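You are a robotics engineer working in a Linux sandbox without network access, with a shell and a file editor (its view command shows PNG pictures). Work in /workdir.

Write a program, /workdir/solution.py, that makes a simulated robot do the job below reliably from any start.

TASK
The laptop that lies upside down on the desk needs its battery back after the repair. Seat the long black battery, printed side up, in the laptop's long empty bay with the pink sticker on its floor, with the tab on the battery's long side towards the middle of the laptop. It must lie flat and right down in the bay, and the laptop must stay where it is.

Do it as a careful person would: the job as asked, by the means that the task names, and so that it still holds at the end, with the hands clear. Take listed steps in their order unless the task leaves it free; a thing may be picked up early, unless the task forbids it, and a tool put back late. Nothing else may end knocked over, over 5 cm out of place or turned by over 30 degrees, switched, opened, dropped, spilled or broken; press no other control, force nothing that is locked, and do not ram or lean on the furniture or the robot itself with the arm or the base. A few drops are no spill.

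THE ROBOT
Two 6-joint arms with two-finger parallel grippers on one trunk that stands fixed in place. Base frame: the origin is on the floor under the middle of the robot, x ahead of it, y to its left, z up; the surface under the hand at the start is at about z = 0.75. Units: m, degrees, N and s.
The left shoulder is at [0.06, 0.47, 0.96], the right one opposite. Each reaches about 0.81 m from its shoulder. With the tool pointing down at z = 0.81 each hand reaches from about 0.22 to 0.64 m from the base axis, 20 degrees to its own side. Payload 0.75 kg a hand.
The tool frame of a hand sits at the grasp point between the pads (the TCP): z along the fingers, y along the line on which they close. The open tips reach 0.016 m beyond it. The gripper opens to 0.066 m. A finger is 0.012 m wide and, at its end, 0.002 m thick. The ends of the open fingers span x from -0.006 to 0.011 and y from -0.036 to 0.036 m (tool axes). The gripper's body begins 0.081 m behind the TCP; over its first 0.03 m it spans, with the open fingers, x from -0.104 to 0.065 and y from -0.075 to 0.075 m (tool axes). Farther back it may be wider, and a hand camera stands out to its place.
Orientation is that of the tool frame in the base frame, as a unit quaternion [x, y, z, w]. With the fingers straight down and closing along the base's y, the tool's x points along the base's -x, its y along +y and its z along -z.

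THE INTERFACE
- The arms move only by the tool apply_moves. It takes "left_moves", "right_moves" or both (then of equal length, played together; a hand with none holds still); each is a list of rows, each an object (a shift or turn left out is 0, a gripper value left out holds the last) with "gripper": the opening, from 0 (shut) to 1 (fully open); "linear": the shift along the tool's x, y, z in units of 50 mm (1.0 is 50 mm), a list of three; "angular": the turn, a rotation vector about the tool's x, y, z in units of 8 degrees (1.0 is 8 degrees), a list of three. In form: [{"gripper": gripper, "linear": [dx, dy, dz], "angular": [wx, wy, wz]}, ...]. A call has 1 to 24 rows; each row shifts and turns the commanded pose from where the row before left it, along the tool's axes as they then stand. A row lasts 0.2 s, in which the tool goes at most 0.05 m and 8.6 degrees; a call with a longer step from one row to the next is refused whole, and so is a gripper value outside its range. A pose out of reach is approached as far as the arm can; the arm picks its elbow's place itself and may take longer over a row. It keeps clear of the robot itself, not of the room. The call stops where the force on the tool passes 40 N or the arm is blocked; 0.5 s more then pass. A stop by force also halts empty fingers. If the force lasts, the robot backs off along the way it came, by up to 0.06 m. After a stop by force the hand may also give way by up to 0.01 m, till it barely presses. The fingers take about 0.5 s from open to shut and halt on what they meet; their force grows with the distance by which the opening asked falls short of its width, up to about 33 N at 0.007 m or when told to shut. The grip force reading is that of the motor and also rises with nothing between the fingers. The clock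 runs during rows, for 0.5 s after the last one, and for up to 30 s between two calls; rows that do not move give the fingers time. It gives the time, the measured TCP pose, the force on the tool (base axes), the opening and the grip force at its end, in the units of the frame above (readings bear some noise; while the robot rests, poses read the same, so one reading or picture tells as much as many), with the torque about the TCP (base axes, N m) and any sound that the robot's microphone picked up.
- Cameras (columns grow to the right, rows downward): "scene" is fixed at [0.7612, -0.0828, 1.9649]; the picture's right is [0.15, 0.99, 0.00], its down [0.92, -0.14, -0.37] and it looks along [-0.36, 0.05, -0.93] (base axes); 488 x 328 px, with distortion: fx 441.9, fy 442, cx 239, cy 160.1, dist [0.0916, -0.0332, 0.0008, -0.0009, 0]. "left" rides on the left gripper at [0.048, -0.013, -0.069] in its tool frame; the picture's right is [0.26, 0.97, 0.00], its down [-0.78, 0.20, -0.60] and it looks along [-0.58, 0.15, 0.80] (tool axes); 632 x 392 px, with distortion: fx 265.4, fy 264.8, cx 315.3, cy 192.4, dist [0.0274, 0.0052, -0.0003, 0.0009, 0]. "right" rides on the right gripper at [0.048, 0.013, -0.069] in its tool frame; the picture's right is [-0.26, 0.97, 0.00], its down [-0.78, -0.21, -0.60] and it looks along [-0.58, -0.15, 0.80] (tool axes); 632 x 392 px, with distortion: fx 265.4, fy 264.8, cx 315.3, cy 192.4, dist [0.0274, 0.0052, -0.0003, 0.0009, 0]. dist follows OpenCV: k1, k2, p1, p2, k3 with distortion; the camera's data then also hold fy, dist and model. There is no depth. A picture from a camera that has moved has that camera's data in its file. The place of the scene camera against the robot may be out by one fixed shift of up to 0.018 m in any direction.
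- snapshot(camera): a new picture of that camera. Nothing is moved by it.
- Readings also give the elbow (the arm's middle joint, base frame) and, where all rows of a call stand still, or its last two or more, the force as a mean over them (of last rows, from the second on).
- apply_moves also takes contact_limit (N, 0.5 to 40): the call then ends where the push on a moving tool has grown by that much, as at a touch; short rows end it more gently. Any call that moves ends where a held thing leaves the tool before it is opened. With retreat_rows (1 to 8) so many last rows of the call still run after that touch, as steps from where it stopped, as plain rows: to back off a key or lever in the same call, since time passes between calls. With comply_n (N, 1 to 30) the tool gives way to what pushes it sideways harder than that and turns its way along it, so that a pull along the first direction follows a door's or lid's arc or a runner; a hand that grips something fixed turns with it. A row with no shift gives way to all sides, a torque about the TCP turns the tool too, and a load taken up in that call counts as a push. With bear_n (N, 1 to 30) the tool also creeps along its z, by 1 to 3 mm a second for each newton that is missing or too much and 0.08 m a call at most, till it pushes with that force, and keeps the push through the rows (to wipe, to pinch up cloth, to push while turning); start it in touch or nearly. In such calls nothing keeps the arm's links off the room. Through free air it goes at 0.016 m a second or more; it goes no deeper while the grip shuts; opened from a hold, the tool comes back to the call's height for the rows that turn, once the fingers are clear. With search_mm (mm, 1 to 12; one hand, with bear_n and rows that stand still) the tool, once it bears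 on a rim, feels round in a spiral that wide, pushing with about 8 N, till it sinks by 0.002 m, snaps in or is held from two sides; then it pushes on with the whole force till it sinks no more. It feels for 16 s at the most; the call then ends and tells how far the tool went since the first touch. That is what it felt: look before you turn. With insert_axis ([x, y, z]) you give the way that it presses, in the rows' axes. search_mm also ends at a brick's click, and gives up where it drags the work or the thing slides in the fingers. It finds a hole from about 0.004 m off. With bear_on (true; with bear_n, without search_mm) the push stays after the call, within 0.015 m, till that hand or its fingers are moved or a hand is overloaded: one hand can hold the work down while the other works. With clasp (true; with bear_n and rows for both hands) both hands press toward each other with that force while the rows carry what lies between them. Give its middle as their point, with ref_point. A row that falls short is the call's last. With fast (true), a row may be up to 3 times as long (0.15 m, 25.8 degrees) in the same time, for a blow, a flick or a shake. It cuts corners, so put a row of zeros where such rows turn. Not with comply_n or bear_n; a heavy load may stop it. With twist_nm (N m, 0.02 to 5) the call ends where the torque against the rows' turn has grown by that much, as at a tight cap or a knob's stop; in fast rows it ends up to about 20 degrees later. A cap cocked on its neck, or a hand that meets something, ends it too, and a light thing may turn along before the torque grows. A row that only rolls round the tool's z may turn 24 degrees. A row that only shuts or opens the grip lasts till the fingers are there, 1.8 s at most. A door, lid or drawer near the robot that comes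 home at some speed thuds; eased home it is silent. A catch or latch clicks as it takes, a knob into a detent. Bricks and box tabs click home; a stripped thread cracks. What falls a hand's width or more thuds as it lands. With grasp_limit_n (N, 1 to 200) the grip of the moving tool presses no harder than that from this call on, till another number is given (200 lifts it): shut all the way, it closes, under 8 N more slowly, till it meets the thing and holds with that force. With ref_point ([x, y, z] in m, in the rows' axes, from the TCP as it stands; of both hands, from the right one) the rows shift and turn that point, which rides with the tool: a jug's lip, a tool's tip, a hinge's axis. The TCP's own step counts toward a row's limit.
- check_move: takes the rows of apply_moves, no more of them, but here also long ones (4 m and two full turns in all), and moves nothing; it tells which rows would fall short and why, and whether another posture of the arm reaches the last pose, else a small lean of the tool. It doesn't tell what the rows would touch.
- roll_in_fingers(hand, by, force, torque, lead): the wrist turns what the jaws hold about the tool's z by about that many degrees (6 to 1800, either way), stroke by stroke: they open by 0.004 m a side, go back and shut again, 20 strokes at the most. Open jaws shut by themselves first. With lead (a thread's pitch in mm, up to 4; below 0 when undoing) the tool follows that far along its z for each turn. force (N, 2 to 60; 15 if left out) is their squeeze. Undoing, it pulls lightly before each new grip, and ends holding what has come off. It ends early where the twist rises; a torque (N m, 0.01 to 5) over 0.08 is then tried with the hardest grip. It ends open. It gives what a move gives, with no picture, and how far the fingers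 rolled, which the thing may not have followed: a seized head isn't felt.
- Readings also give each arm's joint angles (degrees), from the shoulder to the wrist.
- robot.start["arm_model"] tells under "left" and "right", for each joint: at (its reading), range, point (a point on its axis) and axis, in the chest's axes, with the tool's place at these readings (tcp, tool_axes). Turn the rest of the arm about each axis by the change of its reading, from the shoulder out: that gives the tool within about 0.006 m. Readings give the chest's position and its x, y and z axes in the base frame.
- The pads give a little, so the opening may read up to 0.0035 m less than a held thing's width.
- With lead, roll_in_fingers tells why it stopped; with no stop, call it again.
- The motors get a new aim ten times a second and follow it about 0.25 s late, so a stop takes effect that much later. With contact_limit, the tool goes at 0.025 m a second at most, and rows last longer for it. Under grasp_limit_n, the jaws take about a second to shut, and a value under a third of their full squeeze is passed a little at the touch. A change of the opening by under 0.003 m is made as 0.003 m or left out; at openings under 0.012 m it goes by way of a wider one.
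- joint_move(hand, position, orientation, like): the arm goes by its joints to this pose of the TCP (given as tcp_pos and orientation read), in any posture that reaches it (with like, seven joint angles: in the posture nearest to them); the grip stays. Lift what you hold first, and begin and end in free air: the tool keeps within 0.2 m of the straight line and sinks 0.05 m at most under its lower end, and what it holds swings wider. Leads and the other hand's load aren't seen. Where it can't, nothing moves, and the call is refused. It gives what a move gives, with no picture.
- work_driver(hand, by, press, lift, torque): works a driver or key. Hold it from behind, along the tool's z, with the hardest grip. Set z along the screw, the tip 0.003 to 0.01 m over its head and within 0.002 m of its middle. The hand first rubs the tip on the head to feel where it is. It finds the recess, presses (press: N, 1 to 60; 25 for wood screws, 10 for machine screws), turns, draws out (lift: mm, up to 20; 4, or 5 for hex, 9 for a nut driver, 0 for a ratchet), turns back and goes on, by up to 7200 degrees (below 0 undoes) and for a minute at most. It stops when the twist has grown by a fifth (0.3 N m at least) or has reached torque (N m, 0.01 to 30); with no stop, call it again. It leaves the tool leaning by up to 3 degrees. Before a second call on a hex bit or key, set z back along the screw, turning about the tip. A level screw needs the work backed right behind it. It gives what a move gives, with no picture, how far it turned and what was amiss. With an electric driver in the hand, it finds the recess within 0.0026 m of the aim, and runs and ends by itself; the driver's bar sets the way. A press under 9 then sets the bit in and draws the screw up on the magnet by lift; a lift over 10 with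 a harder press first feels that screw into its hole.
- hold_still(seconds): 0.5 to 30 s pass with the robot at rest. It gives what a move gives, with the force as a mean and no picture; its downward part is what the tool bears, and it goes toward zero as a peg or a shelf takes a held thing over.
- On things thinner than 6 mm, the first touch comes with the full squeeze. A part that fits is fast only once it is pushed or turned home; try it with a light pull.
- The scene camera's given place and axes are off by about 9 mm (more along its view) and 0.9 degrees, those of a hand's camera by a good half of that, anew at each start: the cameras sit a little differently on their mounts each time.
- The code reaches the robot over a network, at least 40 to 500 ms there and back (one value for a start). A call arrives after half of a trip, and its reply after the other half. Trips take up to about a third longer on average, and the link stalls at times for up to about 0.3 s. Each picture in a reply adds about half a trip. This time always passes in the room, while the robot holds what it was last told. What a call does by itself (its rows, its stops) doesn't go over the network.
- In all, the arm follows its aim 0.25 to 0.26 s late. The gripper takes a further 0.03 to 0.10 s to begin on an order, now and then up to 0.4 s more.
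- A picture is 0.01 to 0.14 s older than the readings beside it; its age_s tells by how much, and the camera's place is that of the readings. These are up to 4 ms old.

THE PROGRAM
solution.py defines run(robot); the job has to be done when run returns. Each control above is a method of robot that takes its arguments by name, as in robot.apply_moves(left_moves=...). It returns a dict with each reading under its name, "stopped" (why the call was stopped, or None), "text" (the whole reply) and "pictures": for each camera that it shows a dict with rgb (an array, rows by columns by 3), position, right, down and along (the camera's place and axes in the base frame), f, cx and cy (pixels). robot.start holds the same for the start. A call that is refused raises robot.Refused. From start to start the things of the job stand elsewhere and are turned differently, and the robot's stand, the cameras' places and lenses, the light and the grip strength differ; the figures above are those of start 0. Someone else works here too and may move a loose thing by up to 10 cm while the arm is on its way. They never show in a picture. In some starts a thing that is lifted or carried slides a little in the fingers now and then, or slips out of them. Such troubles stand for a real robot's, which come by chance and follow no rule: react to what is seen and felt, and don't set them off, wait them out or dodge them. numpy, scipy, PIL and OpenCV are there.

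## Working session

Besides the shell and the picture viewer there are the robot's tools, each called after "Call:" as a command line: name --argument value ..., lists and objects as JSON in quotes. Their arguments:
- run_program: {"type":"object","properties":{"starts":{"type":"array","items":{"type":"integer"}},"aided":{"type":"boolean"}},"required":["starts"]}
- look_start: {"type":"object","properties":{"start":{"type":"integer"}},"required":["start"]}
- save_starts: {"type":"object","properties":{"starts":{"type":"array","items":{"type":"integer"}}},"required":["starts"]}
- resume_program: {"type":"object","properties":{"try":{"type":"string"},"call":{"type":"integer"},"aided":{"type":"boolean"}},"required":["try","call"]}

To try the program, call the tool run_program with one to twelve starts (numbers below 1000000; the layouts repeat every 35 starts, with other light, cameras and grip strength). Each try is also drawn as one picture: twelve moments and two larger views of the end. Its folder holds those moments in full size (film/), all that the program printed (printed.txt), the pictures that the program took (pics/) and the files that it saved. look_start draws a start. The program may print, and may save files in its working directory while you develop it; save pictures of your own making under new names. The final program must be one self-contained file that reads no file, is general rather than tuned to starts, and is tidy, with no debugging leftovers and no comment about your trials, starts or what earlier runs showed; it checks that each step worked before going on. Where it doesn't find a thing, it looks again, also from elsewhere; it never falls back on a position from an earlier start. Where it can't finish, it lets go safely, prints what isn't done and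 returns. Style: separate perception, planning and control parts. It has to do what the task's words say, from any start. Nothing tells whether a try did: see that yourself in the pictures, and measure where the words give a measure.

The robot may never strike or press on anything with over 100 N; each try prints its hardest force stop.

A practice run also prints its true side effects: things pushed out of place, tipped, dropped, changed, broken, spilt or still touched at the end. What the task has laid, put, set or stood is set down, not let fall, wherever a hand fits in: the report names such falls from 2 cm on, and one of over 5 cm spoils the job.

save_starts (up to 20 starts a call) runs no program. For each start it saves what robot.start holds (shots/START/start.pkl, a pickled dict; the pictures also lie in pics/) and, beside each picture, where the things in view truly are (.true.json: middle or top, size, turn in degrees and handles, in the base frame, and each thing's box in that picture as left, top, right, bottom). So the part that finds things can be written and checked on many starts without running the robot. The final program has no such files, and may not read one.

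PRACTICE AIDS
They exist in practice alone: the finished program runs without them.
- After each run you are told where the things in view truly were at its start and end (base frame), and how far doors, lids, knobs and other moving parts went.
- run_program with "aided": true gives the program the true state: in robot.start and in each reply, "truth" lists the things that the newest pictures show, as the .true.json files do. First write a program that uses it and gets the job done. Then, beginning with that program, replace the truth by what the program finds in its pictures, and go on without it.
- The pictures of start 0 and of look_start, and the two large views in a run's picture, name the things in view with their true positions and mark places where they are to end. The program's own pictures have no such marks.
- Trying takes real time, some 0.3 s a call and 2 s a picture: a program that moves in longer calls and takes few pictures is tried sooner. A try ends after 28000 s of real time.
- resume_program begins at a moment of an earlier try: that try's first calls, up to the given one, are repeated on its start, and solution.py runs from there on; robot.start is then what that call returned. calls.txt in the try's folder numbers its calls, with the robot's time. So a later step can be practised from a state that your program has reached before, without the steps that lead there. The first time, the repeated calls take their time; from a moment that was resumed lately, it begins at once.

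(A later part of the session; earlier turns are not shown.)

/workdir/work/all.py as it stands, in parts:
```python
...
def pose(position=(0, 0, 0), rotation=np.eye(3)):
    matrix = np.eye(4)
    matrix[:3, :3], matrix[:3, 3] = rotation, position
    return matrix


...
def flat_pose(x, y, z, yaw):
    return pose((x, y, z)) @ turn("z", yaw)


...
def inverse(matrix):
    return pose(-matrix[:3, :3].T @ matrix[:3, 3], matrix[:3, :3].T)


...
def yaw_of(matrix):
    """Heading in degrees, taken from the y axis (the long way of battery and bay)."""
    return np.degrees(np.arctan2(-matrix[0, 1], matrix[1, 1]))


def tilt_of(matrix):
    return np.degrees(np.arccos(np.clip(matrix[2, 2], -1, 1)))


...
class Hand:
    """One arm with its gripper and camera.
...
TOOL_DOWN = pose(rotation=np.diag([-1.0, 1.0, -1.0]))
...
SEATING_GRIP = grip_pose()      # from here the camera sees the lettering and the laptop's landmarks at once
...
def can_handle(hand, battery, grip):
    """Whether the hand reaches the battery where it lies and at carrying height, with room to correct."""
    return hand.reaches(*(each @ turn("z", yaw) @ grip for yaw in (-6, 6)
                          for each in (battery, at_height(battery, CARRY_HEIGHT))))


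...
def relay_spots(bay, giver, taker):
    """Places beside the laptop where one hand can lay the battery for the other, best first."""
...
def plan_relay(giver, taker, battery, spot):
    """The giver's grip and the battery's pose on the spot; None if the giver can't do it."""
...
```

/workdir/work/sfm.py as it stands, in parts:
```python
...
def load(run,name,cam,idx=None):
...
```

View /workdir/runs/010_start0/film.png

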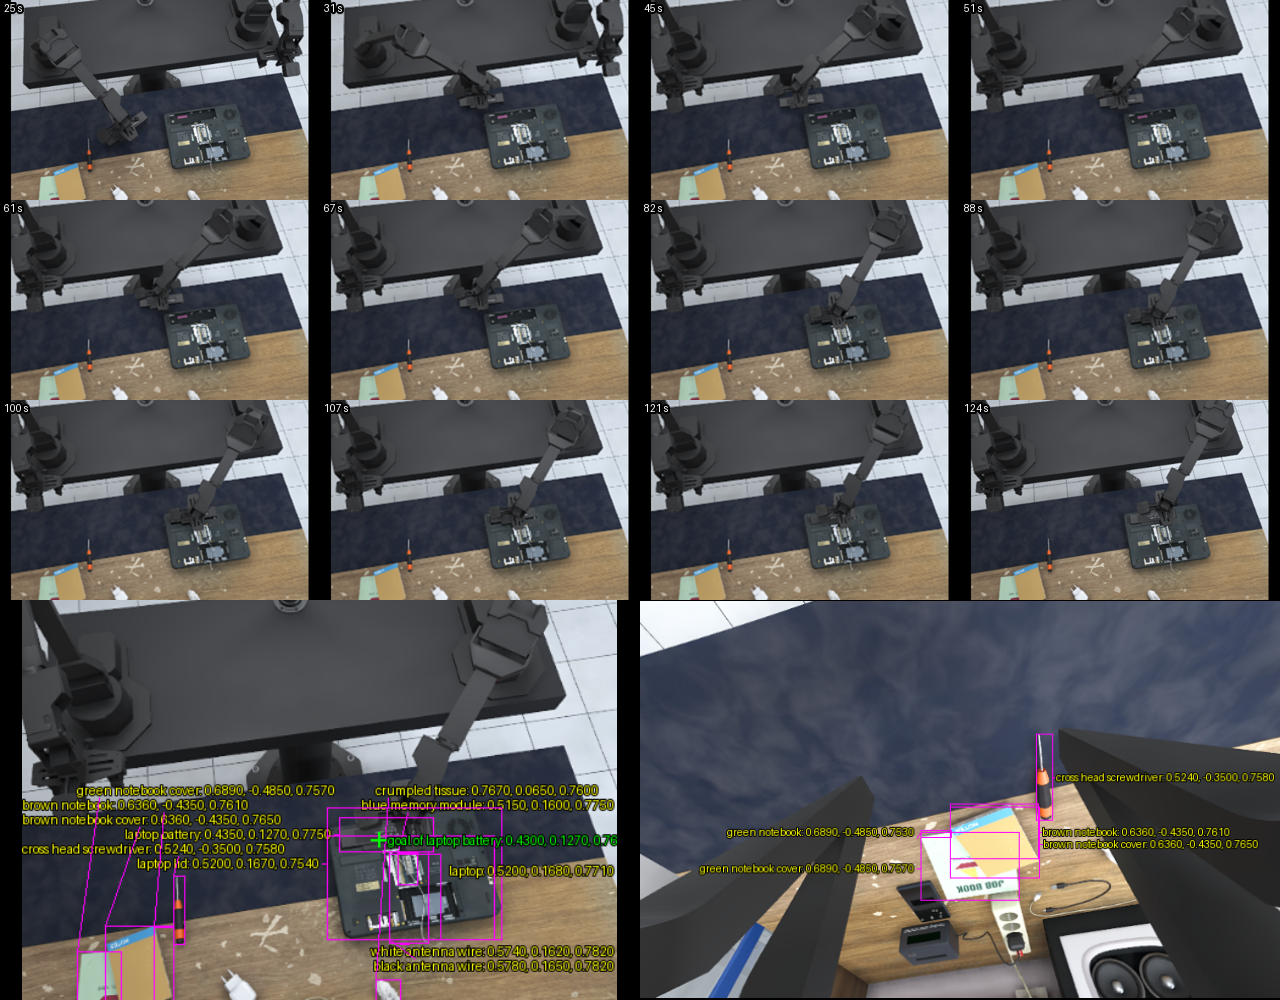

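```bash
cd /workdir; grep -n -B7 -A4 STOPPED runs/007_start0/dev.txt | grep -v "truth\|fit " | cut -c1-330 | head -60
```

```text
309- #170 bat True (array([432.9, 128.5, 789.6]), np.float64(-1.1)) misread [ 0.   0.  -0.6 -3.3  0.8  0. ] mount [ 0.6 -3.3  6.6]
310- #171 l to [437.3 124.  796. ] miss [-1.3  0.3  4.8 -0.1  0.2 -0.1] F [-7.2, 6.1, 10.7] lag [-0.8  1.8] t 169.0
311- #172 l to [437.3 124.  796. ] miss [-1.2  0.2  4.7 -0.1  0.2 -0.1] F [-10.2, 8.5, 15.5] lag [-1.2  1.8] t 169.8
312- #173 l to [437.3 124.  796. ] miss [-1.   0.1  4.7 -0.1  0.2 -0.2] F [-16.2, 13.8, 19.0] lag [-1.6  1.8] t 170.6
313- #174 l to [437.3 124.  796. ] miss [-0.9 -0.5  4.9  0.2 -0.3 -0.9] F [-12.8, 9.9, 23.3] lag [-2.   1.8] t 171.4
314- #175 l to [437.3 124.  796. ] miss [-0.6 -0.7  4.9  0.1 -0.3 -0.9] F [-14.4, 12.1, 26.8] lag [-2.3  1.8] t 172.2
315:   STOPPED stopped in row 1 (left hand): the force on the tool passed its limit at 40 N (the readings are from after the stop); the commanded pose is now the measured one | time: 173.5; left_tcp_pos: [0.4378, 0.1224, 0.8016]; left_orientation: [0.715, 0.692, 0.092, 0.036]; left_ft_force: [-0.8, 1.1, 1.1]; left_moment: [-0.29
316-== recover
317- #177 l to [437.8 122.4 860. ] miss [-1.5  0.3 -2.5 -0.1 -0.1 -0. ] F [-0.5, -0.5, -8.3] lag [-0.7  1.5] t 174.7
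318-== find_battery
319- #178 l to [438.3 124.1 905.3] miss [-0.4  0.8  0.6 -0.  -0.4 -0.2] F [-15.5, 13.9, -1.7] lag [-1.   1.5] t 175.9
--
336- #188 l to [437.2 123.7 796.1] miss [-0.2 -0.4  4.6 -0.2 -0.2 -0.5] F [-13.8, 12.3, 17.6] lag [-2.1  1.5] t 184.4
337- #189 l to [437.2 123.7 796.1] miss [-0.1 -0.5  4.5 -0.2 -0.2 -0.5] F [-18.7, 18.0, 21.1] lag [-2.4  1.5] t 185.2
338- #190 l to [437.2 123.7 796.1] miss [ 0.  -0.5  4.5 -0.2 -0.2 -0.6] F [-10.0, 7.2, 24.0] lag [-2.8  1.5] t 186.1
339- #191 l to [437.2 123.7 796.1] miss [ 0.  -0.5  4.6 -0.1 -0.3 -0.3] F [-19.9, 19.2, 25.3] lag [-3.1  1.5] t 186.9
342- #192 bat True (array([432.8, 128.5, 789.9]), np.float64(-1.2)) misread [ 0.   0.  -0.6 -3.3  0.8  0. ] mount [ 0.6 -3.3  6.6]
343:   STOPPED stopped in row 1 (left hand): the force on the tool passed its limit at 40 N (the readings are from after the stop); the commanded pose is now the measured one | time: 188.5; left_tcp_pos: [0.4368, 0.123, 0.8013]; left_orientation: [0.716, 0.691, 0.094, 0.034]; left_ft_force: [-0.3, 0.4, 2.3]; left_moment: [-0.27,
344-== recover
345- #194 l to [436.8 123.  860. ] miss [-1.6  1.3 -2.1  0.   0.   0. ] F [-1.0, 0.7, -8.2] lag [-0.7  1.5] t 189.7
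346-== find_battery
347- #195 l to [438.2 124.1 905.6] miss [ 0.6 -0.2  0.7 -0.1 -0.3 -0.1] F [-15.0, 13.1, -2.1] lag [-0.8  1.5] t 191.0
--
370- #209 l to [437.1 123.9 796.2] miss [-0.1  0.1  4.7  0.  -0.1 -0.1] F [-6.0, 4.5, 16.9] lag [-1.6  1.6] t 202.6
371- #210 l to [437.1 123.9 796.2] miss [-0.   0.   4.6 -0.2  0.1 -0.3] F [-12.5, 10.2, 18.9] lag [-2.   1.6] t 203.4
372- #211 l to [437.1 123.9 796.2] miss [ 0.1  0.   4.5 -0.2  0.1 -0.3] F [-9.0, 6.8, 22.4] lag [-2.3  1.6] t 204.2
373- #212 l to [437.1 123.9 796.2] miss [ 0.2 -0.3  4.6 -0.  -0.2 -0.7] F [-8.1, 6.1, 27.4] lag [-2.6  1.6] t 205.0
376- #213 bat True (array([432.9, 128.5, 789.6]), np.float64(-1.2)) misread [ 0.   0.  -0.6 -3.3  0.8  0. ] mount [ 0.6 -3.3  6.6]
377:   STOPPED stopped in row 1 (left hand): the force on the tool passed its limit at 40 N (the readings are from after the stop); the commanded pose is now the measured one | time: 206.8; left_tcp_pos: [0.4369, 0.1235, 0.8014]; left_orientation: [0.718, 0.689, 0.093, 0.035]; left_ft_force: [-0.3, 0.0, 2.3]; left_moment: [-0.24
378-== recover
379- #215 l to [436.9 123.5 860. ] miss [-0.7  0.7 -2.  -0.1  0.1 -0. ] F [-0.6, -0.2, -8.8] lag [-0.7  1.6] t 208.0
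380-== find_battery
381- #216 l to [438.3 124.1 905.3] miss [-0.9  0.6 -0.2  0.1 -0.2  0.3] F [-14.8, 13.8, -3.0] lag [-0.9  1.6] t 209.2
--
399- #227 l to [436.9 123.7 796.1] miss [ 1.   0.8  4.5 -0.1 -0.1  0. ] F [-11.0, 11.8, 15.7] lag [-1.9  1.6] t 218.8
400- #228 l to [436.9 123.7 796.1] miss [ 1.1  0.7  4.4 -0.1 -0.1 -0.2] F [-7.1, 7.4, 20.9] lag [-2.2  1.6] t 219.6
401- #229 l to [436.9 123.7 796.1] miss [ 1.2  0.5  4.5  0.1 -0.2 -0.3] F [-18.8, 20.0, 22.1] lag [-2.5  1.6] t 220.4
402- #230 l to [436.9 123.7 796.1] miss [ 1.2  0.4  4.6  0.1 -0.2 -0.3] F [-13.2, 16.0, 25.3] lag [-2.7  1.6] t 221.2
405- #231 bat True (array([432.9, 128.8, 789.7]), np.float64(-1.2)) misread [ 0.   0.  -0.6 -3.3  0.8  0. ] mount [ 0.6 -3.3  6.6]
406:   STOPPED stopped in row 1 (left hand): the force on the tool passed its limit at 40 N (the readings are from after the stop); the commanded pose is now the measured one | time: 222.9; left_tcp_pos: [0.4379, 0.1236, 0.8013]; left_orientation: [0.718, 0.689, 0.093, 0.032]; left_ft_force: [-1.5, 0.1, 1.9]; left_moment: [-0.23
407-== recover
408- #233 l to [437.9 123.6 860. ] miss [-1.4  0.6 -1.4 -0.2  0.  -0. ] F [0.0, 0.2, -8.6] lag [-0.7  1.5] t 224.2
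409-== find_battery
410- #234 l to [438.3 124.4 905.4] miss [-0.4  0.7  0.5  0.  -0.3  0.2] F [-14.2, 13.2, -2.6] lag [-0.9  1.5] t 225.4
--
435- #250 bat True (array([433. , 128.6, 789.8]), np.float64(-1.2)) misread [ 0.   0.  -0.6 -3.3  0.8  0. ] mount [ 0.6 -3.3  6.6]
436- #251 l to [437.4 124.  796.2] miss [ 0.6 -0.7  4.1 -0.1 -0.2 -0.2] F [-8.1, 6.5, 27.7] lag [-2.8  1.4] t 239.3
437- #252 l to [437.4 124.  796.2] miss [ 0.7 -0.7  4.1 -0.  -0.3 -0.3] F [-8.3, 7.8, 30.9] lag [-3.   1.4] t 240.2
438- #253 l to [437.4 124.  796.2] miss [ 0.7 -0.6  3.9 -0.  -0.3 -0.3] F [-4.6, 1.5, 35.1] lag [-3.3  1.4] t 241.0
439- #254 l to [437.4 124.  796.2] miss [ 0.7 -0.4  3.7 -0.3 -0.   0.1] F [-11.6, 10.2, 35.5] lag [-3.5  1.4] t 241.8
440:   STOPPED stopped in row 1 (left hand): the force on the tool passed its limit at 44 N (the readings are from after the stop); the commanded pose is now the measured one | time: 243.0; left_tcp_pos: [0.4376, 0.1234, 0.8009]; left_orientation: [0.714, 0.694, 0.088, 0.032]; left_ft_force: [-0.4, 0.2, 2.2]; left_moment: [-0.26
441-== recover
442- #256 l to [437.6 123.4 860. ] miss [-1.2  0.3 -2.1 -0.1 -0.1 -0.2] F [-0.9, -0.2, -8.6] lag [-0.7  1.5] t 244.2
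443-== find_battery
444- #257 l to [438.4 124.1 905.5] miss [-0.9  0.3  0.4  0.1 -0.4  0. ] F [-13.9, 13.2, -1.8] lag [-0.9  1.5] t 245.4
--
465- #271 l to [437.5 123.7 796.2] miss [-0.1 -0.7  4.1 -0.  -0.1 -0.5] F [-15.7, 13.8, 23.9] lag [-2.5  1.7] t 257.2
466- #272 l to [437.5 123.7 796.2] miss [ 0.6 -0.8  4.1 -0.2  0.  -0.1] F [-22.0, 20.4, 24.3] lag [-2.7  1.7] t 258.0
469- #273 bat True (array([433.2, 128.6, 789.5]), np.float64(-1.2)) misread [ 0.   0.  -0.6 -3.3  0.8  0. ] mount [ 0.6 -3.3  6.6]
470- #274 l to [437.6 124.  795.8] miss [ 0.7 -1.2  4.3 -0.3 -0.2 -0.1] F [-15.3, 12.7, 27.8] lag [-2.9  1.7] t 259.4
```

```bash
cd /workdir; cat > work/t3.py <<'E'
exec(open('/workdir/work/lib.py').read())
import sys
class Rb:
    def __init__(s,st): s.start=st
rng=np.random.default_rng(0)
for k in range(35):
    st=pickle.load(open(f'shots/{k}/start.pkl','rb'))
    T={t['name']:t for t in json.load(open(f'shots/{k}/pics/000_scene.true.json'))['things']}
    l,r=Hand(Rb(st),'left'),Hand(Rb(st),'right')
    b=T['laptop battery']; yaw=b['yaw']+90
    B=flat_pose(*b['centre'][:2],0.768,yaw)@pose((-0.0055,0,0))
    bay=flat_pose(*T['battery bay']['top'][:2],0.781,0)
    t=time.time(); spots=relay_spots(bay,r,l)
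    p=plan_relay(r,l,B,spots[0]); t=time.time()-t
    ok=0;n=6
    for a in np.arange(n)*2*np.pi/n:
        B2=pose((0.09*np.cos(a),0.09*np.sin(a),0))@B
        ok+=can_handle(l,B2,SEATING_GRIP) or plan_relay(r,l,B2,spots[0]) is not None
    sd=T.get('cross head screwdriver',{}).get('centre')
    print(k,b['centre'][:2],round(yaw),'r',round(np.linalg.norm(B[:2,3]-r.arm.shoulder[:2]),3),'bay',bay[:2,3],'spot',spots[0][:2,3],'direct',can_handle(l,B,SEATING_GRIP),'plan',p and (round(tilt_of(p[0]@inverse(TOOL_DOWN))),round(yaw_of(p[1]))),ok,round(t,1),sd)
E
python3 work/t3.py
```

```text
0 [0.452, -0.169] 29 r 0.489 bay [0.43 0.13] spot [ 0.32 -0.  ] direct False plan (0, 0) 6 0.1 [0.524, -0.35, 0.758]
1 [0.462, -0.143] -34 r 0.517 bay [0.38 0.13] spot [ 0.27 -0.  ] direct False plan (0, 0) 6 0.1 [0.473, -0.35, 0.758]
2 [0.433, -0.12] 113 r 0.51 bay [0.48 0.13] spot [ 0.37 -0.  ] direct False plan (0, 0) 6 0.1 [0.573, -0.35, 0.758]
3 [0.45, -0.111] 100 r 0.527 bay [0.38 0.18] spot [ 0.27 -0.  ] direct False plan (0, 0) 6 0.1 [0.474, -0.3, 0.758]
4 [0.426, -0.109] 246 r 0.519 bay [0.48 0.13] spot [ 0.37 -0.  ] direct False plan (0, 0) 5 0.1 [0.573, -0.35, 0.758]
5 [0.514, -0.211] -4 r 0.518 bay [0.48 0.13] spot [ 0.37 -0.  ] direct False plan (0, 0) 6 0.1 [0.573, -0.35, 0.758]
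6 [0.43, -0.173] 21 r 0.469 bay [0.38 0.08] spot [ 0.27 -0.  ] direct False plan (0, 0) 6 0.1 [0.473, -0.4, 0.758]
7 [0.478, -0.198] 121 r 0.498 bay [0.43 0.13] spot [ 0.32 -0.  ] direct False plan (0, 0) 6 0.1 [0.523, -0.35, 0.758]
8 [0.577, -0.166] -84 r 0.602 bay [0.48 0.08] spot [ 0.37 -0.  ] direct False plan (8, 0) 4 0.1 [0.573, -0.4, 0.758]
9 [0.482, -0.15] 15 r 0.525 bay [0.38 0.13] spot [ 0.27 -0.  ] direct False plan (0, 0) 4 0.1 [0.473, -0.35, 0.758]
10 [0.42, -0.106] 253 r 0.517 bay [0.43 0.18] spot [ 0.32 -0.  ] direct False plan (0, 0) 6 0.1 [0.523, -0.3, 0.758]
11 [0.575, -0.114] 123 r 0.626 bay [0.48 0.18] spot [ 0.37 -0.  ] direct False plan (15, 180) 3 0.2 None
12 [0.539, -0.248] -22 r 0.524 bay [0.48 0.08] spot [ 0.37 -0.  ] direct False plan (0, 0) 6 0.1 [0.573, -0.4, 0.758]
13 [0.44, -0.127] -74 r 0.514 bay [0.43 0.13] spot [ 0.32 -0.  ] direct False plan (0, 0) 6 0.1 [0.523, -0.35, 0.758]
14 [0.579, -0.269] -61 r 0.556 bay [0.48 0.08] spot [ 0.37 -0.  ] direct False plan (0, 0) 5 0.1 [0.574, -0.4, 0.758]
15 [0.371, -0.169] 164 r 0.436 bay [0.48 0.13] spot [ 0.37 -0.  ] direct False plan (0, 0) 6 0.1 [0.573, -0.35, 0.758]
16 [0.401, -0.174] -17 r 0.449 bay [0.43 0.13] spot [ 0.32 -0.  ] direct False plan (0, 0) 6 0.1 [0.524, -0.35, 0.758]
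17 [0.372, -0.112] 55 r 0.47 bay [0.43 0.13] spot [ 0.32 -0.  ] direct False plan (0, 0) 6 0.1 [0.523, -0.35, 0.758]
18 [0.291, -0.058] 132 r 0.471 bay [0.38 0.18] spot [ 0.27 -0.  ] direct True plan (0, 0) 6 0.1 [0.474, -0.3, 0.758]
19 [0.361, -0.252] 217 r 0.377 bay [0.43 0.08] spot [ 0.32 -0.  ] direct False plan (0, 0) 6 0.1 [0.524, -0.4, 0.758]
20 [0.574, -0.207] -75 r 0.579 bay [0.48 0.08] spot [ 0.37 -0.  ] direct False plan (0, 0) 5 0.1 None
21 [0.412, -0.127] 257 r 0.496 bay [0.48 0.08] spot [ 0.37 -0.  ] direct False plan (0, 0) 6 0.1 None
22 [0.379, -0.142] 91 r 0.454 bay [0.43 0.13] spot [ 0.32 -0.  ] direct False plan (0, 0) 6 0.1 [0.524, -0.35, 0.758]
23 [0.372, -0.159] 169 r 0.443 bay [0.43 0.18] spot [ 0.32 -0.  ] direct False plan (0, 0) 6 0.1 [0.524, -0.3, 0.758]
24 [0.416, -0.277] 114 r 0.405 bay [0.43 0.08] spot [ 0.32 -0.  ] direct False plan (0, 0) 6 0.1 [0.523, -0.4, 0.758]
25 [0.387, -0.14] 210 r 0.47 bay [0.38 0.18] spot [ 0.27 -0.  ] direct False plan (0, 0) 6 0.1 [0.473, -0.3, 0.758]
26 [0.393, -0.21] 221 r 0.428 bay [0.43 0.08] spot [ 0.32 -0.  ] direct False plan (0, 0) 6 0.1 [0.523, -0.4, 0.758]
27 [0.518, -0.194] 133 r 0.536 bay [0.43 0.13] spot [ 0.32 -0.  ] direct False plan (0, 0) 6 0.1 [0.523, -0.35, 0.758]
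28 [0.509, -0.175] 221 r 0.543 bay [0.43 0.18] spot [ 0.32 -0.  ] direct False plan (0, 0) 4 0.1 [0.524, -0.3, 0.758]
29 [0.274, -0.122] 186 r 0.412 bay [0.38 0.13] spot [ 0.27 -0.  ] direct False plan (0, 0) 6 0.1 [0.474, -0.35, 0.758]
30 [0.343, -0.056] -3 r 0.499 bay [0.43 0.13] spot [ 0.32 -0.  ] direct False plan (0, 0) 6 0.1 None
31 [0.531, -0.198] 8 r 0.539 bay [0.48 0.08] spot [ 0.37 -0.  ] direct False plan (0, 0) 4 0.1 [0.573, -0.4, 0.758]
32 [0.42, -0.183] -73 r 0.463 bay [0.48 0.13] spot [ 0.37 -0.  ] direct False plan (0, 0) 6 0.1 [0.573, -0.35, 0.758]
33 [0.524, -0.165] 137 r 0.557 bay [0.48 0.08] spot [ 0.37 -0.  ] direct False plan (0, 0) 6 0.1 [0.573, -0.4, 0.758]
34 [0.271, -0.05] 198 r 0.474 bay [0.38 0.13] spot [ 0.27 -0.  ] direct False plan (0, 0) 6 0.1 [0.474, -0.35, 0.758]
```

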